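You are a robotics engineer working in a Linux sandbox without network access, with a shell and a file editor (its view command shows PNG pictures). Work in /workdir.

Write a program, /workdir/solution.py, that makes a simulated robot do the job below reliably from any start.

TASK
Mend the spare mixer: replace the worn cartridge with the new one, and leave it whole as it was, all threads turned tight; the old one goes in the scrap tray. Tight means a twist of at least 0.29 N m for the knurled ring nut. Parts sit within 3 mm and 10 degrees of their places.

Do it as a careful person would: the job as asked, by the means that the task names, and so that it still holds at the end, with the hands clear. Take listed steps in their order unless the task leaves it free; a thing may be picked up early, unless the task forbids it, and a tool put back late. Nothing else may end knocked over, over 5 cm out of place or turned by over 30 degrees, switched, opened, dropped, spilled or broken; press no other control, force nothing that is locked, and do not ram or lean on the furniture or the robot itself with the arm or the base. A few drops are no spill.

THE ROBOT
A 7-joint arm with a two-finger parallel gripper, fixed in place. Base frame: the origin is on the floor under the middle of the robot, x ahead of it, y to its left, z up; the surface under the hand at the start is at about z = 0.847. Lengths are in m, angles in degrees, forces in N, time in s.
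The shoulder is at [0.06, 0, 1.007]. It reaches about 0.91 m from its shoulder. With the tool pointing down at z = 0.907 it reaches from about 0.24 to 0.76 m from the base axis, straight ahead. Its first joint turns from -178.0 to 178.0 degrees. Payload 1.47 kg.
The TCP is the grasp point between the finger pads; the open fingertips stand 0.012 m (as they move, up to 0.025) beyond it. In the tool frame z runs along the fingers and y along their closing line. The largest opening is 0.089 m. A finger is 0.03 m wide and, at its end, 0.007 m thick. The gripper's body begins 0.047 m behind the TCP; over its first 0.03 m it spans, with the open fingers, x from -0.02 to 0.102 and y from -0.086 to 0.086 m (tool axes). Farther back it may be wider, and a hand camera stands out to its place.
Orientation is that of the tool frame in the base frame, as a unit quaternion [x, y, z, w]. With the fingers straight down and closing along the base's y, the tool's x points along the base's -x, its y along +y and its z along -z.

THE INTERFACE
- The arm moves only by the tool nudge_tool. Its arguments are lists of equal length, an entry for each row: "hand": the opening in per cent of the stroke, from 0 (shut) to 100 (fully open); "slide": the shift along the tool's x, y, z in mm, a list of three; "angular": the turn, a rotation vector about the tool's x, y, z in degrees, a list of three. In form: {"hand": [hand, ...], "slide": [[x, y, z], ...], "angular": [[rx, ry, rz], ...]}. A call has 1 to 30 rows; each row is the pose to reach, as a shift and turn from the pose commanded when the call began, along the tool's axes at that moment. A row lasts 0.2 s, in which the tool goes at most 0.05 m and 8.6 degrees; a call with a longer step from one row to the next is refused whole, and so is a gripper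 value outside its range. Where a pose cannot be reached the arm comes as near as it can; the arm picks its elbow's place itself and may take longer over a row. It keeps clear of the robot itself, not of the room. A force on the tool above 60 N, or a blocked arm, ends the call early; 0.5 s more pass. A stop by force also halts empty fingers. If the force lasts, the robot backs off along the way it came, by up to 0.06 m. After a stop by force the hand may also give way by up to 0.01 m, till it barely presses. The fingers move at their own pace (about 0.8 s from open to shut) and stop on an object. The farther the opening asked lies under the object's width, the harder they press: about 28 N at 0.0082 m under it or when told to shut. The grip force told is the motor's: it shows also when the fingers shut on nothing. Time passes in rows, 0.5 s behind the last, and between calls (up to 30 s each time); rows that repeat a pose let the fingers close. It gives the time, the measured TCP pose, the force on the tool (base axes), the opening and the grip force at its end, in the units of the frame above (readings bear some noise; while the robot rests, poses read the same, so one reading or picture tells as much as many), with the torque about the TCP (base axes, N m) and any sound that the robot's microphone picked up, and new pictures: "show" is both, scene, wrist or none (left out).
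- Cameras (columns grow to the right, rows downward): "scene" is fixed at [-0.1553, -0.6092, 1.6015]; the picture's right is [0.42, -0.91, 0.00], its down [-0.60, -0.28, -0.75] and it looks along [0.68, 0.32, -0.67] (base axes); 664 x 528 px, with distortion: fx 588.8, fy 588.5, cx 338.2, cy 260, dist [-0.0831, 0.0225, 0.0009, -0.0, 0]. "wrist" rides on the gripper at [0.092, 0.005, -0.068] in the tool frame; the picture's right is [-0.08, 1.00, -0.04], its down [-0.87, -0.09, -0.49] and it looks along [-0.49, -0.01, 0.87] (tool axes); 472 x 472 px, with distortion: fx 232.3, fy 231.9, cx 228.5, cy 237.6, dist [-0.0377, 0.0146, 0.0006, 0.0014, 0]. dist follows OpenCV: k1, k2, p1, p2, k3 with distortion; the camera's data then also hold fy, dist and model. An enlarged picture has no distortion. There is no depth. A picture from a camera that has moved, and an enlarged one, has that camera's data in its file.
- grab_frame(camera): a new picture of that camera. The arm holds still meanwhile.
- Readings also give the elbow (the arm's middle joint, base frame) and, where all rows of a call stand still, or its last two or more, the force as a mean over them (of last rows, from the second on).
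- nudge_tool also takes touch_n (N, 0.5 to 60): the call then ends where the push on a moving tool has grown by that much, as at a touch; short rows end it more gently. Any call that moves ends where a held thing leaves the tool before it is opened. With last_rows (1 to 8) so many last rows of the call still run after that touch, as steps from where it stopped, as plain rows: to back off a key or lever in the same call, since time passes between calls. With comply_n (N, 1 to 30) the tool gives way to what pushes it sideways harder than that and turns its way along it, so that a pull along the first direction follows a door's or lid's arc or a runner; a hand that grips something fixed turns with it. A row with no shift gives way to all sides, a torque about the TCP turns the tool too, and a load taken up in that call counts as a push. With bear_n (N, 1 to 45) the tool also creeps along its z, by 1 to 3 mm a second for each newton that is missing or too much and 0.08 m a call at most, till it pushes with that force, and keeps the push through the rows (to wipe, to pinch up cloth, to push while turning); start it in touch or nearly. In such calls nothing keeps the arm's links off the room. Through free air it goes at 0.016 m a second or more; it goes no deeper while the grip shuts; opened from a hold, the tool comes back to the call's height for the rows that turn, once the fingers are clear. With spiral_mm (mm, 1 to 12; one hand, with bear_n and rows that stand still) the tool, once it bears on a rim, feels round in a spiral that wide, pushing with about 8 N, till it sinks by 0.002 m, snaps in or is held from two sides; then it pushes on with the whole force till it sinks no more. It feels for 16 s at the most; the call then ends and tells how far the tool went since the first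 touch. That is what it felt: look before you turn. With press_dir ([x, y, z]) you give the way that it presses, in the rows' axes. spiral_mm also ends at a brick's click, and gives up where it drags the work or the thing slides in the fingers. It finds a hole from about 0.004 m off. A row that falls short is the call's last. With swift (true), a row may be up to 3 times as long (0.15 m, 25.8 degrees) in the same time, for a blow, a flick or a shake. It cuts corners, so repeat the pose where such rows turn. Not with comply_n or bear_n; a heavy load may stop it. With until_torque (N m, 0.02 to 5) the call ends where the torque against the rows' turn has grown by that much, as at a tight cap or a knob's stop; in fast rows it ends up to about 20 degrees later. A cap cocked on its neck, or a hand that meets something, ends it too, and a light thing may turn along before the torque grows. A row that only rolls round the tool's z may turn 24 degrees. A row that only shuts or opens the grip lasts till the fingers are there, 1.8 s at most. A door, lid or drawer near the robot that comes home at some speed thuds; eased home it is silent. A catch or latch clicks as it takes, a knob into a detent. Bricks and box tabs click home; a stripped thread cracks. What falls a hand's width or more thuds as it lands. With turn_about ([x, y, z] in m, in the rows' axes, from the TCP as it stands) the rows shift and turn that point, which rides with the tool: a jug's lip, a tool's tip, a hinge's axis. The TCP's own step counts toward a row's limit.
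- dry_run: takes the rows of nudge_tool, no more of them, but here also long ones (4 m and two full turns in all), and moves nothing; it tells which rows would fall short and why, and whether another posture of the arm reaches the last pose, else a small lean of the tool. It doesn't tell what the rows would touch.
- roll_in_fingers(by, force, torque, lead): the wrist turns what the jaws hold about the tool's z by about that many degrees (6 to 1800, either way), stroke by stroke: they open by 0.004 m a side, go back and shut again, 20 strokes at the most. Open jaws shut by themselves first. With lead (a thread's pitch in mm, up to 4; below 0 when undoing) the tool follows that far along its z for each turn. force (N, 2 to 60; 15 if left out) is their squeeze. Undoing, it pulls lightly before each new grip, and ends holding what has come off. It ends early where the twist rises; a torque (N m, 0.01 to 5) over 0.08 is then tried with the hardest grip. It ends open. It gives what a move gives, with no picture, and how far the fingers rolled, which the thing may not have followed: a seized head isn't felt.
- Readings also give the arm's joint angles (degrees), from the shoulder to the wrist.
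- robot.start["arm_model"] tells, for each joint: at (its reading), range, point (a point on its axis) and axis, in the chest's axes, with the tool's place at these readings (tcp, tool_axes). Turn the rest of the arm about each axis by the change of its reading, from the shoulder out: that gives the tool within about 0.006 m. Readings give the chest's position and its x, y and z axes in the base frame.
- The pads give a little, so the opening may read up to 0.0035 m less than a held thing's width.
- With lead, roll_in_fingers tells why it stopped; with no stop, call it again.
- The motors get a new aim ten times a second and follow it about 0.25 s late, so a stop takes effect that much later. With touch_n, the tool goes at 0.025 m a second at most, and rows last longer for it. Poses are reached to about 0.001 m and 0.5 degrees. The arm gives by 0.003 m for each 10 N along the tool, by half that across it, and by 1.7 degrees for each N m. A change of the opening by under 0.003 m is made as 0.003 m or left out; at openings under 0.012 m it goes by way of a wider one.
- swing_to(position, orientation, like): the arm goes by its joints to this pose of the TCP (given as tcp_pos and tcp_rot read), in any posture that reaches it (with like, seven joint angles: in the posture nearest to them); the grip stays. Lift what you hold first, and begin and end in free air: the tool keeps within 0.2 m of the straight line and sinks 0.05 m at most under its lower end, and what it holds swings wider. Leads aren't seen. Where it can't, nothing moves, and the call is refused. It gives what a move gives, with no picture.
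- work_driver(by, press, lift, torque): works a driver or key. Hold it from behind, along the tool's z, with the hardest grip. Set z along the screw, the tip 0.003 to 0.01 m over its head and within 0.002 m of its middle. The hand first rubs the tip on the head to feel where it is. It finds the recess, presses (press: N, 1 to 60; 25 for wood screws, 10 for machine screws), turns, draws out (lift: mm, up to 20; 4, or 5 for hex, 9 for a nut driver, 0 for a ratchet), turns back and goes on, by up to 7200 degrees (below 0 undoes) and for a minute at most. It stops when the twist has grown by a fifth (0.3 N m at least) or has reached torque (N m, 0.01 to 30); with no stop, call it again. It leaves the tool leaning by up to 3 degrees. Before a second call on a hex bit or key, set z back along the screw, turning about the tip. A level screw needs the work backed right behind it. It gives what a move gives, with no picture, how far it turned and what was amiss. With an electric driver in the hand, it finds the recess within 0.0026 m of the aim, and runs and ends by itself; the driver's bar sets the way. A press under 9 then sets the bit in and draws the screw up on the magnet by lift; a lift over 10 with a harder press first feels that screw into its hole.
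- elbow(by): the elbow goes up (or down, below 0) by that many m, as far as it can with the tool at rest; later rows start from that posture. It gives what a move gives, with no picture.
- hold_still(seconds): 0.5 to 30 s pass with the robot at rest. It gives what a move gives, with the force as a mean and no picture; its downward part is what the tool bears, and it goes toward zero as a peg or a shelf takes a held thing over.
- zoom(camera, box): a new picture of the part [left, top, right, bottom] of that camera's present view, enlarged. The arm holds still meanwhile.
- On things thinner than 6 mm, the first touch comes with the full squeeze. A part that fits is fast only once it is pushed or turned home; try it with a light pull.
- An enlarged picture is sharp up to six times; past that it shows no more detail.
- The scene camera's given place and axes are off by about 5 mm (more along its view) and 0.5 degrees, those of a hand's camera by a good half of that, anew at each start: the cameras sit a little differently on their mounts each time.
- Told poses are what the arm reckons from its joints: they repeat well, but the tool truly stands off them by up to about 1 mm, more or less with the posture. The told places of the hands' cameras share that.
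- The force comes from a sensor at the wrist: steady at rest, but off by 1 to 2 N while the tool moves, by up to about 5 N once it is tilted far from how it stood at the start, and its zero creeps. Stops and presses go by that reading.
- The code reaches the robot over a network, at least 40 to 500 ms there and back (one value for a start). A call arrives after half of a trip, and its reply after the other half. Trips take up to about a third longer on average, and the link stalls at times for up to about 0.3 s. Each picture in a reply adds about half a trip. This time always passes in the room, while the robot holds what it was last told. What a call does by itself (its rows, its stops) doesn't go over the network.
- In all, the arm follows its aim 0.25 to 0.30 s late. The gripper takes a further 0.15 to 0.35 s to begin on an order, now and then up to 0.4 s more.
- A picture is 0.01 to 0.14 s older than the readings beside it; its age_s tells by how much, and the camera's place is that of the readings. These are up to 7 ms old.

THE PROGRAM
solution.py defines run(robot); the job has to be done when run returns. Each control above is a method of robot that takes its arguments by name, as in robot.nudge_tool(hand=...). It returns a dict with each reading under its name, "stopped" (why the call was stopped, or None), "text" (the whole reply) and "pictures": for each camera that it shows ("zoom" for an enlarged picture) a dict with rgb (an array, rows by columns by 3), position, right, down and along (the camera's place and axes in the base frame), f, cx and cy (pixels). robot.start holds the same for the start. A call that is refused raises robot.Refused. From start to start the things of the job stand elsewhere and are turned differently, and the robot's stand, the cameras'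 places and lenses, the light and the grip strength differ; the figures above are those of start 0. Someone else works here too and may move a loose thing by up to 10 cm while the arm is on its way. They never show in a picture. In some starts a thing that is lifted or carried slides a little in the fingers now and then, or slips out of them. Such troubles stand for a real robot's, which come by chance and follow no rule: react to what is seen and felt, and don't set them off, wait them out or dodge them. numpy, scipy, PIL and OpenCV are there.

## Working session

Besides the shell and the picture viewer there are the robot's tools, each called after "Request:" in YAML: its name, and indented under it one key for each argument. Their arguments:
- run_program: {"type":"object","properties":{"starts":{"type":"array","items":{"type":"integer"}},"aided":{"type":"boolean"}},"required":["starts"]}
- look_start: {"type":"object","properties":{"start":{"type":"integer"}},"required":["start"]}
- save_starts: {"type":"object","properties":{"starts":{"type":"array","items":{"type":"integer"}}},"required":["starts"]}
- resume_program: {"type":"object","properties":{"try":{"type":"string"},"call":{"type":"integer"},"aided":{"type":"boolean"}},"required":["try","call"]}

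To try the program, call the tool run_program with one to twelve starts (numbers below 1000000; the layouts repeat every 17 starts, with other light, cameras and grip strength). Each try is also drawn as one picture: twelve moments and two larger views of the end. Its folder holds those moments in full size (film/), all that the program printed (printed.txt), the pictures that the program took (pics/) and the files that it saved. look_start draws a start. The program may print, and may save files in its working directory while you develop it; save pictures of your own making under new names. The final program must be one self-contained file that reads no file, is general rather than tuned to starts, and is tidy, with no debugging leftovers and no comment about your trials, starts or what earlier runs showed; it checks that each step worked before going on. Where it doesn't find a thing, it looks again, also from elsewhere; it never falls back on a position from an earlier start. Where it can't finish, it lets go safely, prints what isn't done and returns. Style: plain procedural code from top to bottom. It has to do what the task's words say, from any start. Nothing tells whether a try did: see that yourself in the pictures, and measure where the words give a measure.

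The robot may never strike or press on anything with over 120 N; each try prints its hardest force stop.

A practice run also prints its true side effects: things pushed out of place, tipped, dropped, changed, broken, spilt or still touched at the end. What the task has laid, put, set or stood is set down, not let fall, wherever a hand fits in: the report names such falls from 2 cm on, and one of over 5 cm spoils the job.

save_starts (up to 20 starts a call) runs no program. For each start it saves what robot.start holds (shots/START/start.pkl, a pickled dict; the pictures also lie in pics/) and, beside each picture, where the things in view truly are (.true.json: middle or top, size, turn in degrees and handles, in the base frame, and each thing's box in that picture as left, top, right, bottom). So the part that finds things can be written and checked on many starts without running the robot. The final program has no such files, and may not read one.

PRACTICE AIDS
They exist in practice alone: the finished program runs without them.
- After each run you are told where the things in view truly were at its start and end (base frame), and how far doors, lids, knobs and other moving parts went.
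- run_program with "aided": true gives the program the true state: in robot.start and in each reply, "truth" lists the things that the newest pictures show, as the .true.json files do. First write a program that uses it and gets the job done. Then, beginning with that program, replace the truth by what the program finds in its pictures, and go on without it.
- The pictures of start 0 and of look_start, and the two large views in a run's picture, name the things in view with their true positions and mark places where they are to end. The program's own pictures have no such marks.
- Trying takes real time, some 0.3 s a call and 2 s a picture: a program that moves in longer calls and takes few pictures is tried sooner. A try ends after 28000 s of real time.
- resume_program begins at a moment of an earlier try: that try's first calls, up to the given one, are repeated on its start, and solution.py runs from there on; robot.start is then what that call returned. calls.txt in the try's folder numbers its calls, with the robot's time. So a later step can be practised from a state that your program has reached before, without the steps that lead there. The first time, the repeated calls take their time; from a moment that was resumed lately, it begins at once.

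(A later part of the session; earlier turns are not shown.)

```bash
    return np.dstack([cv2.dilate(np.maximum(known, site.heights), disc(margin)) for margin in (1, 3, 6)])


def hand_points(gap):
    """Points on the underside of fingers, knuckles, body, camera, plug and wrist, and of what is held."""
    slabs = [(-0.015, 0.015, gap / 2 + 0.009, -0.024), (-0.015, 0.015, gap / 2 + 0.04, 0.02),
             (-0.03, 0.03, 0.086, 0.045), (0, 0.12, 0.03, 0.04), (-0.07, 0.05, 0.06, 0.08), (-0.1, 0.1, 0.1, 0.19)]
    points = [(x, y, z) for x0, x1, half, z in slabs for x in np.linspace(x0, x1, int((x1 - x0) / 0.02) + 2)
              for y in np.linspace(-half, half, int(half / 0.01) + 2)]
    for corners in pieces(arm.load) if arm.load else []:
        points += [*corners, corners.mean(0)]
    return np.array(points)


def intrusion(stances, gap):
    """How far the hand would have to rise from each stance to clear all things, for each of the three margins."""
    places, turns = pose_of(stances)
    points = places[:, None] + hand_points(gap) @ turns.transpose(0, 2, 1)
    heights = obstacles()[tuple(np.moveaxis(cell_of(points), -1, 0))]
    return np.where(heights > 0, site.stand["p"][2] + heights - points[..., 2:], -1).max(1)


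def awkwardness(stances, gap):
    """A cost for each stance: things in the way, the end of the reach, the end of the wrist's range."""
    crowding = np.maximum(intrusion(stances, gap), 0) @ [100, 20, 2]
    stretch = np.maximum(stances[:, 2] - ceiling(stances[:, 0]), 0) + np.maximum(0.3 - stances[:, 0], 0)
    return crowding + 100 * stretch + 100 * (abs(stances[:, 3]) > MAX_TWIST) + 0.0002 * abs(stances[:, 3])


def travel(goal):
    """Goes up, across and down to a stance, clear of all things; it stays higher if the stance itself is not clear."""
    start, routes, gap = stance_now(), [], arm.reply["finger_gap"]
    d = goal - start
    count = int(max(np.hypot(d[0], np.radians(d[1]) * goal[0]) / 0.022, abs(d[1] - d[3]) / 6.5)) + 2
    for bend in (0, 0.07, 0.14, 0.21):
        path = np.linspace(start, goal, count + int(bend / 0.015))
        path[:, 0] -= bend * np.sin(np.linspace(0, np.pi, len(path)))
        needed = path[:, 2] + intrusion(path, gap)[:, 1] + 0.02
        path[:, 2] = np.minimum(max(needed.max(), start[2], goal[2]), ceiling(path[:, 0]))
        routes.append((30 * max((needed - path[:, 2]).max(), 0.01) + bend, path))
    path = min(routes, key=lambda route: route[0])[1]
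    end = goal.copy()
    end[2] = min(path[-1, 2], goal[2] + max(intrusion(goal[None], gap)[0, 0] + 0.01, 0))
    follow([*path, end])


def rise():
    """Straight up, till the fingers and what they hold are over the stem or the parts."""
    here = stance_now()
    over = level(STEM_TOP + 15 if apart(tcp(), site.stand["p"]) < 0.06 else 70)[2] + hang() + 0.015
    go_to_height(max(here[2], min(over, ceiling(here[0]))), 0.01)


def hang():
    """How far the fingers, or what they hold, reach under the TCP."""
    return -(hand_points(0) @ hand_pose()[1].T)[:, 2].min()


def level(millimetres):
    """The point on the mixer's axis at this nominal height."""
    return placed(site.stand, millimetres * UP)


# ---------------------------------------------------------------- finding things

def survey(centre, swerve=0):
    """Wide views from high up, from beyond a place and from before it."""
    radius, bearing = stance(centre, 0)[:2]
    far = min(radius + 0.05, 0.15 + np.sqrt(0.63 ** 2 - (arm.high + 0.206 - SHOULDER[2]) ** 2))
    near = max(radius - 0.25, 0.3)
    here = stance_now()
    inner = min(here[0], 0.076 + np.sqrt(0.635 ** 2 - (arm.high + 0.247 - SHOULDER[2]) ** 2))
    follow([np.array([r, here[1], min(arm.high, ceiling(r)), here[3], 0]) for r in np.linspace(here[0], inner, 4)])
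    site.views = []
    for r, side, twist, lean in ((near, 22, -140, 0), (inner, 38, -45, 0), (far, 14, 0, 20), (far, -14, 0, 20),
                                 (inner, -38, 45, 0), (near, -22, 140, 0)):
        follow([np.array([r, bearing + side + swerve, arm.high, twist, lean])], 0.04)
        site.views.append(wide_view())


def board_places(views):
    """Where the views agree on a wooden patch of the board's size, at any likely height."""
    masks = [likeness(view, "wood") for view in views]
    found = []
    for height in np.arange(-0.12, 0.15, 0.015) if len(views) > 1 else [0.015]:
        found += [(value, place + height * UP) for value, place in peaks(overlay(views, masks, height) ** 2, 0.06)]
    return [place for _, place in sorted(found, key=lambda peak: -peak[0])]


def fit_mixer(views, place):
    """Fits the board, then the whole mixer on it, and with them the camera's seat on its bracket."""
    boards = [upright(BOARD, place + 0.015 * UP, yaw, [s, s]) for yaw in range(0, 180, 6) for s in (0.88, 0.97, 1.07)]
    board = match(views, boards, grid((0.056, 0.008), (0.056, 0.008), (0.06, 0.012)), 0.005)[0]
    board = refine(views, board, [0.02, 0.02, 0.02, 0, 0, 0.1, 0.1, 0] + MOUNT_PLAY, 0.012)
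    wide = board["scale"][0]
    mixers = [upright(MIXER, board["p"] - 0.01 * wide * unit(yaw), yaw, [wide, tall])
              for yaw in (yaw_of(board), yaw_of(board) + 180) for tall in np.arange(0.76, 1.22, 0.02)]
    mixer = match([remount(view, board["mount"]) for view in views], mixers,
                  grid((0.004, 0.002), (0.004, 0.002), (0.009, 0.003)), 0.0015)[0]
    return refine(views, mixer, [0.01, 0.01, 0.01, 0, 0, 0.05, 0.05, 0.05] + MOUNT_PLAY, 0.006)


def adopt(mixer, fix):
    """Takes this as the mixer's pose, with all its parts on it, and corrects the camera's mount."""
    arm.mount = arm.mount + fix
    site.views = [remount(view, fix) for view in site.views]
    site.stand = dict(mixer, shape=STAND)
    site.parts = {name: seated(name) for name in ("lever", "shroud", "nut", "worn cartridge")}
    centre_map(mixer["p"])
    draw_map()
    site.first_ground = site.ground


def seated(name):
    return dict(site.stand, shape=PARTS[name].shape, p=level(PARTS[name].seat))


def viewpoint(point, yaws, distance, slant):
    """The stances from which the camera sees a point from that far and that slanted."""
    eye = point + distance * (np.sin(np.radians(slant)) * unit(yaws) + np.cos(np.radians(slant)) * UP)
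    return stance(eye - turn("z", yaws[:, None]) @ arm.camera["eye"], yaws)


def find_mixer():
    scene = as_view(arm.robot.start["pictures"]["scene"])
    along = scene["axes"][:, 2]
    aim = scene["eye"] + along * (arm.high - 0.375 - scene["eye"][2]) / along[2]
    centre_map(aim)
    guesses = [place for place in board_places([scene]) if 0.38 < apart(place, SHOULDER) < 0.8][:1] + [aim]
    guesses += [SHOULDER + turn("z", side) @ (aim - SHOULDER) for side in (30, -30)]
    for attempt in range(5):
        guess = guesses[attempt % len(guesses)]
        centre_map(guess)
        try:
            survey(guess)
            place = (board_places(site.views + [scene]) or [guess])[0]
            mixer = fit_mixer(site.views, place)
            if mixer["score"] < 0.62:
                continue
            if apart(mixer["p"], guess) > 0.13:
                guesses.insert(attempt + 1, mixer["p"])
                continue
            adopt(mixer, mixer["mount"])
            views = []
            for side, slant in ((-85, 30), (0, 5), (85, 30)):
                yaw = heading(mixer["p"] - SHOULDER) + np.array([side])
                travel(viewpoint(level(160), yaw, 0.2, slant)[0])
                views.append(close_view(level(150), 0.09))
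            mixer = refine(site.views + views, mixer, [0.01, 0.01, 0.01, 0, 0, 0.05, 0.05, 0.05] + MOUNT_PLAY, 0.006)
            if mixer["score"] > 0.65:
                return adopt(mixer, mixer["mount"])
        except Mishap as trouble:
            print(f"Looking again: {trouble}.")
    raise Mishap("the mixer and the tray were not found")


def resting_poses(name, place, floor):
    """The ways in which a part can lie on a level surface, with its middle over a place."""
    shape, poses = PARTS[name].shape, []
    for yaw in range(0, 360, 10 if "bars" in shape else 360):
        poses.append(upright(shape, [*place[:2], floor], yaw, site.stand["scale"]))
    return poses


def floor_under(place):
    """The height of the board, the tray's bottom or the table at a place."""
    for body, height in ((site.stand, 15), (site.tray, 4)):
        if filled(site.heights.shape, cell_of(pieces(body)[0])[:, ::-1])[tuple(cell_of(place))]:
            return level(height)[2]
    return level(0)[2]


def inspect(name, place):
    """Looks closely at a place from two sides; gives the part's pose if it is there."""
    middle = np.array([*place[:2], floor_under(place) + 0.025])
    yaws = np.arange(0, 360, 15)
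    stances = [viewpoint(middle, yaws, 0.18, slant) for slant in (0, 31)]
    best = np.argmin(sum(awkwardness(options, OPENING) for options in stances))
    jaws(0.07)
    views = []
    for options in stances:
        travel(options[best])
        views.append(close_view(middle, 0.1 if name == "lever" else 0.055))
    poses = match(views, resting_poses(name, place, floor_under(place)), grid((0.024, 0.0015), (0.024, 0.0015), (0, 1)), 0.001)
    fits = [refine(views, pose, [0.003, 0.003, 0.001, 0, 0, 0.2], 0.003) for pose in poses[:3]]
    body = max(fits, key=lambda fit: fit["score"])
    if body["score"] < 0.58:
        return None
    if name == "new cartridge":
        yaws = yaw_of(body) + np.arange(0, 360, 90)
        lugs = np.array([placed(dict(body, R=turn("z", yaw)), [(14.3, y, 29) for y in (-1, 0, 1)]) for yaw in yaws])
        redness = sum(sample(view["chroma"], project(view, lugs))[..., 0].sum(1) for view in views[:1])
        body = refine(views, dict(body, R=turn("z", yaws[redness.argmax()])), [0.001, 0.001, 0.001, 0, 0, 0.1], 0.001)
    return body


def find(name):
    """Looks for a loose part where it was last seen, then wherever the last survey suggests."""
    places = [site.parts[name]["p"]] if name in site.parts else []
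    if name == "new cartridge":
        heat = overlay(site.views, [likeness(view, "blue") for view in site.views], 0.015) ** 2
    else:
        heat = (site.first_ground - site.ground) / np.maximum(site.first_ground, 3)
    others = [body["p"] for other, body in site.parts.items() if other != name]
    places += [place for _, place in peaks(heat, 0.015) if all(apart(place, other) > 0.028 for other in others)]
    for place in places:
        body = inspect(name, place)
        if body:
            site.parts[name] = body
            return body
        if site.parts.pop(name, None):
            raise Mishap("it is no longer where it was")
    raise Mishap("it is not in sight")


# ---------------------------------------------------------------- handling parts

def width(name):
    return PARTS[name].width * site.stand["scale"][0] / 1000


def grip_point(name, body):
    return placed(body, PARTS[name].shoulder * UP) + (TIPS + 0.002) * UP


def on_mixer(body):
    return apart(body["p"], site.stand["p"]) < 0.01


def grip_stance(name, body, gap):
    """The best way to take an upright part, given the room round it and, for keyed parts, round the mixer."""
    offsets = np.array([180, 165, 195, 150, 210, 0, 15, -15, 30, -30]) if name == "lever" else np.arange(0, 360, 15)
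    here = stance(grip_point(name, body), yaw_of(body) + offsets)
    cost = awkwardness(here, gap)
    if name in ("lever", "new cartridge"):
        cost += 2 * awkwardness(stance(grip_point(name, seated(name)), yaw_of(site.stand) + offsets), gap)
    if name == "lever":
        cost += 0.1 * abs(np.sin(np.radians(offsets)))
    return here[cost.argmin()]


def over_mixer(point):
    """The stance with the most room at a point on the mixer's axis."""
    options = stance(point, yaw_of(site.stand) + np.arange(0, 360, 15))
    return options[awkwardness(options, 0.06).argmin()]


def raised(goal, by):
    return goal + [0, 0, by, 0, 0]


def feel_top(name, press=False):
    """The height of a part's top on the mixer, by the fingertips. They press it home first if asked."""
    part = PARTS[name]
    top = level((NUT_TIGHT + 1 if name == "nut" else part.seat) + part.top) + TIPS * UP
    go_to_height(max(tcp()[2], level(STEM_TOP + 10)[2] + TIPS + 0.01))
    jaws(width("new cartridge") + 0.007 if name in ("shroud", "nut") else 0)
    goal = stance(top, stance_now()[1] - stance_now()[3])
    settle(raised(goal, 0.012))
    zero = force_at_rest()
    if not follow([raised(goal, -0.014)], 0.002, touch_n=3):
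        raise Mishap(f"the {name} is not on the mixer")
    if press:
        drive(top[2] - 0.004, 48, zero, until_snap=name != "new cartridge")
        settle(raised(goal, tcp()[2] - top[2] + 0.005))
        follow([raised(goal, -0.014)], 0.002, touch_n=3)
    height = tcp()[2] - TIPS
    follow([raised(goal, 0.015)])
    return height


def gauge_mixer():
    """Sets the heights right by touching the lever."""
    lever = site.parts.pop("lever")
    goal = grip_stance("lever", lever, 0.07)
    site.parts["lever"] = lever
    travel(raised(goal, 0.055))
    site.tops = {"lever": feel_top("lever")}
    error = (site.tops["lever"] + 0.0005 - level(PARTS["lever"].seat + PARTS["lever"].top)[2]) * UP
    adopt(dict(site.stand, p=site.stand["p"] + error), np.r_[arm.camera["axes"].T @ error, 0, 0, 0])


def centre_on_shroud():
    """Finds the axis by letting the shroud draw the shut fingers to itself, two ways, and trues the camera on it."""
    point = grip_point("shroud", site.parts["shroud"])
    yaws = yaw_of(site.stand) + np.array([135, 225])
    travel(raised(stance(point, yaws[0]), 0.065))
    site.tops["shroud"] = feel_top("shroud")
    for yaw in yaws:
        jaws(width("shroud") + 0.016)
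        roll(stance(point, yaw)[3] - stance_now()[3])
        settle(stance(point, yaw))
        jaws(0)
        shift([0, 0, 0])
        if abs(arm.reply["finger_gap"] - width("shroud")) > 0.003:
            raise Mishap("the shroud is not between the fingers")
        point = point + unit(yaw + 90) * ((tcp() - point) @ unit(yaw + 90))
    jaws(width("shroud") + 0.016)
    site.stand["p"] = np.array([*point[:2], site.stand["p"][2]])
    site.parts.update({name: seated(name) for name in ("shroud", "nut", "worn cartridge")})


def weigh_up(name):
    """Sees how the part sits in the fingers."""
    p, R = hand_pose()
    view = close_view(p - 0.012 * R[:, 2], 0.048)
    view = dict(view, eye=R.T @ (view["eye"] - p), axes=R.T @ view["axes"])
    poses = [carried(arm.load, 0, turn("y", pitch)) for pitch in (0, 6, -6, 12, -12, 20, -20)]
    poses = poses[:1] + match([view], poses, grid((0.014, 0.0007), (0, 1), (0.014, 0.0007)), 0.0005)[:2]
    fits = [refine([view], pose, [0.003, 0.0005, 0.003, 0.005, 0.05, 0.02], 0.002) for pose in poses]
    best = max(fits, key=lambda fit: fit["score"])
    if best["score"] > 0.5:
        arm.load = dict(best, p=best["p"] * [1, 0, 1])
    return best["score"] > 0.5


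def holding_at(foot, yaws):
    """The stances in which the held part stands upright on a point."""
    lean = np.degrees(np.arctan2(arm.load["R"][0, 2], arm.load["R"][2, 2]))
    turns = turn("ZY", np.c_[yaws, np.full(len(yaws), -lean)])
    return stance(foot - turns @ arm.load["p"], yaws, lean)


def pick(name):
    """Takes a part off the mixer or up from where it stands."""
    body = site.parts[name] if name in site.parts and on_mixer(site.parts[name]) else find(name)
    gap = width(name) + 0.02
    del site.parts[name]
    goal = grip_stance(name, body, gap)
    site.parts[name] = body
    clear = np.vstack(pieces(body))[:, 2].max() + TIPS + 0.012 - goal[2]
    jaws(gap)
    travel(raised(goal, clear))
    settle(raised(goal, clear))
    if follow([goal], 0.005, touch_n=6):
        raise Mishap("the fingers met something on the way down")
    settle(goal)
    zero = force_at_rest()
    jaws(0)
    del site.parts[name]
    if abs(arm.reply["finger_gap"] - width(name)) > 0.003:
        jaws(gap)
        raise Mishap("the fingers did not close on it")
    p, R = hand_pose()
    arm.load = carried(body, -R.T @ p, R.T)
    if on_mixer(body) and not drive(p[2] + PARTS[name].entry / 1000 + 0.004, 50, zero):
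        let_go(name)
        raise Mishap("it does not come off")
    rise()


def let_go(name):
    site.parts[name] = carried(arm.load, *hand_pose())
    arm.load = None
    jaws(arm.reply["finger_gap"] + 0.02)


def set_down(name, foot, yaw):
    """Lowers the held part onto a point till it touches, and lets go."""
    travel(raised(holding_at(foot, np.array([yaw]))[0], 0.035))
    weigh_up(name)
    goal = holding_at(foot, np.array([yaw]))[0]
    touched = follow([raised(goal, 0.008)], 0.005, touch_n=4) or follow([raised(goal, -0.012)], 0.002, touch_n=3)
    if not touched or tcp()[2] > goal[2] + 0.008:
        raise Mishap("the spot for it is not clear")
    let_go(name)
    rise()


def set_aside(name):
    """Stands the held part on a free spot near the mixer."""
    heights = obstacles()[..., 0]
    room = cv2.distanceTransform(np.uint8(heights == 0), cv2.DIST_L2, 5)[::3, ::3] * CELL
    spots = site.cells[::3, ::3]
    usable = (room > 0.03) & (apart(spots, site.stand["p"]) < 0.36) & (abs(apart(spots, SHOULDER) - 0.5) < 0.15)
    spots, room, choices = spots[usable], room[usable], []
    if not len(spots):
        raise Mishap("there is no free spot for it")
    for twist in range(-90, 91, 30):
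        yaws = heading(spots - SHOULDER) - twist
        cost = awkwardness(holding_at(spots, yaws), 0.07) + apart(spots, site.stand["p"]) + 4 * np.maximum(0.065 - room, 0)
        choices.append((cost.min(), spots[cost.argmin()], yaws[cost.argmin()]))
    set_down(name, *min(choices, key=lambda choice: choice[0])[1:])


def scrap(name):
    """Sets the held part down in the tray."""
    spots = np.repeat(placed(site.tray, grid((20, 10), (20, 10), (0, 1)) + 4 * UP), 24, 0)
    yaws = np.resize(np.arange(0, 360, 15), len(spots))
    best = np.argmin(awkwardness(raised(holding_at(spots, yaws), 0.03), 0.04) + 5 * apart(spots, site.tray["p"]))
    set_down(name, spots[best], yaws[best])


def put_on(name):
    """Lowers the held part onto the mixer's axis, feeling its way past the rims, and lets go."""
    part, foot = PARTS[name], seated(name)["p"]
    hover = level(STEM_TOP if name != "new cartridge" else 112)[2] + 0.008 - foot[2]

    def home():
        if "bars" in part.shape:
            return holding_at(foot, np.array([yaw_of(site.stand) - yaw_of(arm.load)]))[0]
        options = holding_at(foot, yaw_of(site.stand) + np.arange(0, 360, 15))
        return options[awkwardness(options, 0.06).argmin()]

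    travel(raised(home(), hover + 0.012))
    if not weigh_up(name) or abs(home()[4]) > 10 or abs(arm.load["p"][0]) > 0.009:
        raise Mishap("it has shifted in the fingers")
    goal = home()
    settle(raised(goal, hover))
    zero = force_at_rest()
    arm.snapped = False
    entry = goal[2] + part.entry * site.stand["scale"][1] / 1000
    for attempt in range(14):
        follow([raised(goal, -0.003)], 0.003, touch_n=5)
        if tcp()[2] < entry or drive(entry, 12, zero):
            break
        p, R = pose_of(home())
        goal = stance(p + 0.0006 * np.sqrt(attempt + 1) * unit(137.5 * attempt), heading(R[:, 0]), goal[4])
        caught = tcp()[2] + 0.004
        go_to_height(caught)
        settle(raised(goal, caught - goal[2]))
    else:
        raise Mishap("it catches on a rim")
    if name == "new cartridge":
        for twist in (3, -6, 9, -12, 16, -20, 0):
            drive(goal[2] + 0.001, 45, zero)
            if tcp()[2] < goal[2] + 0.003:
                break
            roll(twist, step=3)
    let_go(name)
    site.parts[name] = seated(name)


def press_home(name):
    """Presses a part from above till it stands as low as it, or its forerunner, stood before."""
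    for attempt in range(3):
        proud = feel_top(name, press=attempt > 0 or not arm.snapped) - site.tops[name]
        if abs(proud) < 0.001:
            break
    print(f"The {name} is on, {1000 * proud:+.1f} mm off the former height{', snapped in' if arm.snapped else ''}.")
    if abs(proud) > 0.002:
        raise Mishap("it does not go home")


def refit(name):
    put_on(name)
    press_home(name)


def transfer(name, put):
    """Picks a part and puts it somewhere. After a mishap it takes stock of the table and starts over."""
    for attempt in range(7):
        try:
            if attempt:
                rise()
                survey(site.stand["p"], (0, 0, 0, 10, 0, -10, 0)[attempt])
                draw_map()
            if arm.load:
                set_aside(name)
            pick(name)
            return put(name)
        except Mishap as trouble:
            print(f"Trouble with the {name}: {trouble}.")
    raise Mishap(f"the {name} could not be moved")


# ---------------------------------------------------------------- the ring nut

def free_arc():
    """The widest range of the wrist's twist in which the hand clears all things round the nut."""
    twists = np.arange(-120, 121, 10)
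    point = level(STEM_TOP) + TIPS * UP
    depth = intrusion(stance(point, heading(point - SHOULDER) - twists), 0.06)[:, 1]
    free = np.r_[0, depth <= max(np.percentile(depth, 25), 0.002), 0]
    starts, ends = np.flatnonzero(np.diff(free) > 0), np.flatnonzero(np.diff(free) < 0)
    widest = np.argmax(ends - starts)
    return twists[starts[widest]], twists[ends[widest] - 1]


def grip_nut(twist, lift, shut=True):
    point = level(NUT_TIGHT) + (TIPS + 0.001 + lift) * UP
    jaws(width("nut") + 0.014)
    roll(twist - stance_now()[3])
    settle(stance(point, heading(point - SHOULDER) - twist))
    if shut:
        jaws(0)
        if abs(arm.reply["finger_gap"] - width("nut")) > 0.003:
            jaws(width("nut") + 0.014)
            raise Mishap("the nut is not between the fingers")


def unscrew():
    """Undoes the nut stroke by stroke, till a light tug lifts it."""
    travel(over_mixer(level(STEM_TOP) + 0.04 * UP))
    site.tops["nut"] = feel_top("nut")
    low, high = free_arc()
    zero = force_at_rest()
    for turned in range(0, 3000, high - low):
        grip_nut(high, min(turned / 360 * PITCH, 5) / 1000)
        roll(-10, step=3)
        roll(low - high + 10, (low - high) / 360 * PITCH, step=20)
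        before = tcp()[2]
        shift(0.004 * UP)
        free = tcp()[2] > before + 0.0025 and (force() - zero)[2] > -3
        shift(-0.004 * UP)
        if free:
            jaws(width("nut") + 0.014)
            return rise()
    raise Mishap("the nut does not come free")


def screw_on(name):
    """Puts the nut on, runs it down and tightens it against the wrist's torque reading."""
    put_on(name)
    low, high = free_arc()
    for _ in range(0, 2400, high - low):
        grip_nut(low, 0.002)
        if roll(high - low, 1 + (high - low) / 360 * PITCH, step=10, until_torque=0.15):
            break
    for torque in (0.4, 0.4, 0.36, 0.33, 0.31):
        grip_nut((low + high) / 2, 0.0005, shut=False)
        arm.reply = arm.robot.roll_in_fingers(by=60, force=28, torque=torque, lead=PITCH)
        if "rose to the torque" in arm.reply["text"]:
            jaws(width("nut") + 0.014)
            proud = feel_top("nut") - site.tops["nut"]
            print(f"The nut is tightened to {torque} N m, {1000 * proud:+.1f} mm off the former height.")
            return
    raise Mishap("the nut does not come tight")


# ---------------------------------------------------------------- the job

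def wake(robot):
    """Reads the start and brings the arm into a posture with the elbow up and the wrist in mid-range."""
    vars(arm).update(robot=robot, reply=robot.start, hand=100.0, load=None, snapped=False, mount=np.zeros(6))
    vars(site).update(stand=None, parts={})
    p, R = hand_pose()
    camera = as_view(robot.start["pictures"]["wrist"])
    arm.camera = dict(camera, eye=R.T @ (camera["eye"] - p), axes=R.T @ camera["axes"])
    arm.high = p[2]
    radius, bearing = stance_now()[:2]
    go_to_height(min(p[2] + 0.05, ceiling(radius) - 0.01))
    for r in (radius, 0.4):
        p, R = pose_of(np.array([r, bearing, tcp()[2], 0, 0]))
        try:
            arm.reply = robot.swing_to(position=p.tolist(), orientation=Rotation.from_matrix(R @ FLIP).as_quat().tolist(),
                                       like=[float(bearing), 0, 0, 90, 0, 90, 0])
            return
        except robot.Refused:
            continue


def take_out_cartridge():
    travel(over_mixer(level(STEM_TOP) + 0.04 * UP))
    site.tops["new cartridge"] = feel_top("worn cartridge")
    transfer("worn cartridge", scrap)


def run(robot):
    steps = [
        ("find the mixer and the tray", find_mixer),
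        ("measure the mixer", gauge_mixer),
        ("find the new cartridge", find, "new cartridge"),
        ("take off the lever", transfer, "lever", set_aside),
        ("find the mixer's axis", centre_on_shroud),
        ("take off the shroud", transfer, "shroud", set_aside),
        ("undo the nut", unscrew),
        ("take off the nut", transfer, "nut", set_aside),
        ("put the worn cartridge in the tray", take_out_cartridge),
        ("put in the new cartridge", transfer, "new cartridge", refit),
        ("tighten the nut", transfer, "nut", screw_on),
        ("put on the shroud", transfer, "shroud", refit),
        ("put on the lever", transfer, "lever", refit),
    ]
    wake(robot)
    while steps:
        _, action, *arguments = steps[0]
        try:
            action(*arguments)
        except Mishap as trouble:
            print(f"Stopped: {trouble}. Not done: {', '.join(step[0] for step in steps)}.")
            return
        steps.pop(0)
    go_to_height(min(tcp()[2] + 0.06, ceiling(stance_now()[0])))
    print("The mixer is mended.")
E
cat > dbg.py <<'E'


# ======== debugging wrapper (dev only)
import pickle, time, traceback
np.set_printoptions(precision=1, suppress=True, linewidth=200)
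META=[]; DEPTH=[0]; TAG=['']
def state():
    r=arm.reply; s=stance_now()
    return f"t{r['t']:.0f} p{np.array(r['tcp_pos'])*1000} w{s[3]:.0f} l{s[4]:.1f} F{force()} gap{r['finger_gap']*1000:.1f}"
def short(x):
    if isinstance(x,dict) and 'p' in x: return f"<p{x['p']*1000} yaw{yaw_of(x):.1f} tilt{np.degrees(np.arccos(min(1,x['R'][2,2]))):.1f} s{x['scale']*100} sc{x.get('score',0):.2f}>"
    if isinstance(x,np.ndarray): return str(np.round(x,4).tolist()) if x.size<8 else 'arr'
    if isinstance(x,list): return 'list'
    if callable(x): return x.__name__
    return f"{x:.4f}" if isinstance(x,float) else str(x)
def traced(fn):
    def w(*a,**k):
        pad=' '*DEPTH[0]; head=f"{fn.__name__}({', '.join(short(x) for x in a)})"; old=TAG[0]; TAG[0]=head
        if fn.__name__ in LOUD: print(pad+'>'+head)
        DEPTH[0]+=1
        try: out=fn(*a,**k)
        finally: DEPTH[0]-=1; TAG[0]=old
        print(pad+head,'=',short(out),state(),short(arm.load) if fn.__name__=='weigh_up' else '')
        return out
    w.__name__=fn.__name__
    return w
LOUD={'transfer','stand_up'}
for _n in 'survey fit_mixer adopt inspect feel_top centre_on_shroud weigh_up pick set_down put_on transfer free_arc unscrew drive stand_up'.split():
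    if _n in globals(): globals()[_n]=traced(globals()[_n])
_send=send
def send(s,t=None,**k):
    try: return _send(s,t,**k)
    finally:
        r=arm.reply; ex=[l for l in r['text'].split('\n') if l.startswith(('heard','stopped')) or 'short' in l]
        if ex or np.linalg.norm(force())>8 and 'drive' not in TAG[0]: print(' '*DEPTH[0]+'!',' | '.join(ex).replace("the force on the tool changed by as much as was asked","TOUCH")[:60],state())
_as_view=as_view
def as_view(p):
    META.append(dict(tag=TAG[0],pic={k:v for k,v in p.items() if k!='rgb'},sum=int(p['rgb'].sum()),mount=arm.mount.copy(),pose=hand_pose(),stand=site.stand,load=arm.load))
    return _as_view(p)
_draw_map=draw_map; NM=[0]
def draw_map():
    _draw_map(); raw=site.heights.copy(); NM[0]+=1
    cv2.imwrite(f'map{NM[0]}.png',cv2.applyColorMap(np.uint8(np.hstack([raw,obstacles()[...,0]])/0.33*255),cv2.COLORMAP_TURBO))
_run=run
def run(robot):
    try: _run(robot)
    except Exception: traceback.print_exc(file=__import__('sys').stdout)
    pickle.dump(META,open('meta2.pkl','wb'))
    print('cpu',time.process_time()); print(' '*3000)
E
cat core.py dbg.py > ../solution.py; python3 -c "
import sys; sys.path.insert(0,'..'); import solution"; python3 -m pyflakes core.py 2>&1 | head; wc core.py
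```

```text
python3.13: No module named pyflakes
 1092  6274 49329 core.py
```

```bash
cd /workdir; wc -l dev/core.py dev/dbg.py solution.py; tail -5 dev/core.py; python3 -m py_compile solution.py && echo ok
```

```text
  1092 dev/core.py
    49 dev/dbg.py
  1141 solution.py
  2282 total
            print(f"Stopped: {trouble}. Not done: {', '.join(step[0] for step in steps)}.")
            return
        steps.pop(0)
    go_to_height(min(tcp()[2] + 0.06, ceiling(stance_now()[0])))
    print("The mixer is mended.")
ok
```

Request:
run_program:
  starts: [17,21,24]

```text
start 17: the program ran to its end; ended at 751 s after 418 calls; force stops 0; side effects: none; picture: runs/012_start17/film.png
truly, at the start (base frame, m): new cartridge middle [0.296, -0.338, 0.879], turned 178.0 degrees; chrome shroud middle [0.491, -0.304, 0.953], turned -134.0 degrees; mixer lever middle [0.471, -0.284, 0.989], turned -134.0 degrees; scrap tray top [0.362, -0.493, 0.852], turned -146.0 degrees; deodorant can middle [0.312, -0.24, 0.933], turned -88.0 degrees
truly, at the end (base frame, m): new cartridge middle [0.49, -0.303, 0.96], turned -135.0 degrees; knurled ring nut middle [0.491, -0.304, 0.951], turned -20.0 degrees; chrome shroud middle [0.491, -0.304, 0.953], turned -139.0 degrees; mixer lever middle [0.471, -0.284, 0.989], turned -134.0 degrees; worn cartridge middle [0.361, -0.492, 0.883], turned -165.0 degrees; scrap tray top [0.362, -0.493, 0.852], turned -146.0 degrees; deodorant can middle [0.312, -0.24, 0.933], turned -88.0 degrees; scrap tray middle [0.362, -0.493, 0.86], turned -146.0 degrees; bath salt box middle [0.741, -0.191, 0.899], turned 26.0 degrees; leaflet middle [0.667, -0.565, 0.99], turned -116.0 degrees

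start 21: the program ran to its end; ended at 728 s after 442 calls; force stops 0; side effects: none; picture: runs/012_start21/film.png
truly, at the start (base frame, m): new cartridge middle [0.389, -0.242, 0.813], turned -3.0 degrees; chrome shroud middle [0.504, -0.332, 0.895], turned -132.0 degrees; mixer lever middle [0.481, -0.31, 0.935], turned -132.0 degrees; scrap tray top [0.333, -0.404, 0.782], turned -151.0 degrees
truly, at the end (base frame, m): new cartridge middle [0.503, -0.33, 0.903], turned -132.0 degrees; knurled ring nut middle [0.504, -0.332, 0.893], turned 30.0 degrees; chrome shroud middle [0.504, -0.332, 0.895], turned -110.0 degrees; mixer lever middle [0.481, -0.31, 0.935], turned -132.0 degrees; worn cartridge middle [0.334, -0.403, 0.817], turned -165.0 degrees; scrap tray top [0.333, -0.404, 0.782], turned -151.0 degrees; scrap tray middle [0.333, -0.404, 0.791], turned -151.0 degrees; leaflet middle [0.702, -0.546, 0.922], turned -117.0 degrees; toothbrush cup middle [0.426, -0.602, 0.831], turned 131.0 degrees

start 24: the program ran to its end; ended at 82 s after 33 calls; force stops 1, the hardest at 95 N; side effects: mixer lever is still touched; picture: runs/012_start24/film.png
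truly, at the start (base frame, m): new cartridge middle [0.536, -0.459, 0.683], turned -126.0 degrees; chrome shroud middle [0.623, -0.395, 0.746], turned -136.0 degrees; mixer lever middle [0.606, -0.377, 0.777], turned -136.0 degrees; scrap tray top [0.485, -0.565, 0.659], turned 127.0 degrees; deodorant can middle [0.326, -0.454, 0.732], turned 18.0 degrees; soap refill bottle middle [0.423, -0.362, 0.749], turned -179.0 degrees; scrap tray middle [0.485, -0.565, 0.667], turned 127.0 degrees
truly, at the end (base frame, m): new cartridge middle [0.536, -0.459, 0.683], turned -126.0 degrees; chrome shroud middle [0.623, -0.395, 0.746], turned -136.0 degrees; mixer lever middle [0.606, -0.377, 0.777], turned -136.0 degrees; scrap tray top [0.485, -0.565, 0.659], turned 127.0 degrees; scrap tray middle [0.485, -0.565, 0.667], turned 127.0 degrees; soap refill bottle middle [0.423, -0.362, 0.749], turned -179.0 degrees; leaflet middle [0.808, -0.607, 0.777], turned -145.0 degrees; deodorant can middle [0.326, -0.454, 0.732], turned 18.0 degrees
```

```bash
cd /workdir; ls; ls runs | tail; cat dev/pr.sh; cd dev; ./pr.sh 012_start24 260
```

```text
__pycache__
dev
pics
runs
shots
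solution.py
start0
011_start23
011_start24
011_start26
011_start27
011_start28
011_start29
011_start30
012_start17
012_start21
012_start24
#!/bin/bash
d=$(ls -d /workdir/runs/* | tail -1); [ -n "$1" ] && d=$(ls -d /workdir/runs/$1*)
echo $d; grep -v "^\[{\|^{" $d/printed.txt | sed "s/joints allow a turn about the tool's z of: \[[^]]*\]//; s/the force on the tool changed by as much as was asked; the commanded pose now lies on the row's line, as far along as the tool got/TOUCH/g" | cut -c1-${2:-260}
/workdir/runs/012_start24
survey([0.6225, -0.4035, 0.6234]) = None t31 p[ 296.  -374.9  983.6] w140 l0.0 F[-0.1  0.2 -0.2] gap88.8 
fit_mixer(list, [0.6325, -0.3985, 0.6384]) = <p[ 622.9 -395.6  654.7] yaw134.5 tilt0.0 s[86.6 85.3] sc0.83> t31 p[ 296.  -374.9  983.6] w140 l0.0 F[-0.1  0.2 -0.2] gap88.8 
adopt(<p[ 622.9 -395.6  654.7] yaw134.5 tilt0.0 s[86.6 85.3] sc0.83>, [0.0012, -0.0, 0.0011, 0.0028, -0.005, -0.0051]) = None t31 p[ 296.  -374.9  983.6] w140 l0.0 F[-0.1  0.2 -0.2] gap88.8 
adopt(<p[ 623.3 -395.7  655. ] yaw134.5 tilt0.0 s[86.4 85.4] sc0.85>, [-0.0002, -0.0009, -0.0006, -0.0018, 0.0004, -0.0008]) = None t55 p[ 624.7 -386.8  898.4] w-84 l-0.2 F[-0.3  0.1  0.2] gap88.8 
 ! stopped in row 9: TOUCH; the commanded pose now lies on the  t70 p[ 623.9 -395.8  810.9] w-5 l-0.3 F[-0.4  0.2  0.5] gap0.0
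feel_top(lever) = 0.7864 t70 p[ 622.8 -395.1  824.7] w-5 l0.4 F[ 0.2 -0.2 -0.2] gap0.0 
adopt(<p[ 623.3 -395.7  656.4] yaw134.5 tilt0.0 s[86.4 85.4] sc0.85>, [0.0, 0.0008, -0.0011, 0.0, 0.0, 0.0]) = None t70 p[ 622.8 -395.1  824.7] w-5 l0.4 F[ 0.2 -0.2 -0.2] gap0.0 
 ! out of reach, approached as far as the arm can: row 18 (row  t82 p[ 615.3 -456.9  797.1] w134 l-1.0 F[ 0.4 -1.5 -1.4] gap70.8
Stopped: stopped in row 19: the force on the tool passed its limit at 95 N (the readings are from after the stop); the commanded pose is now the measured one. Not done: find the new cartridge, take off the lever, find the mixer's axis, take off the shroud, und
cpu 12.994394133
                                                                                                                                                                                                                                                                    
```

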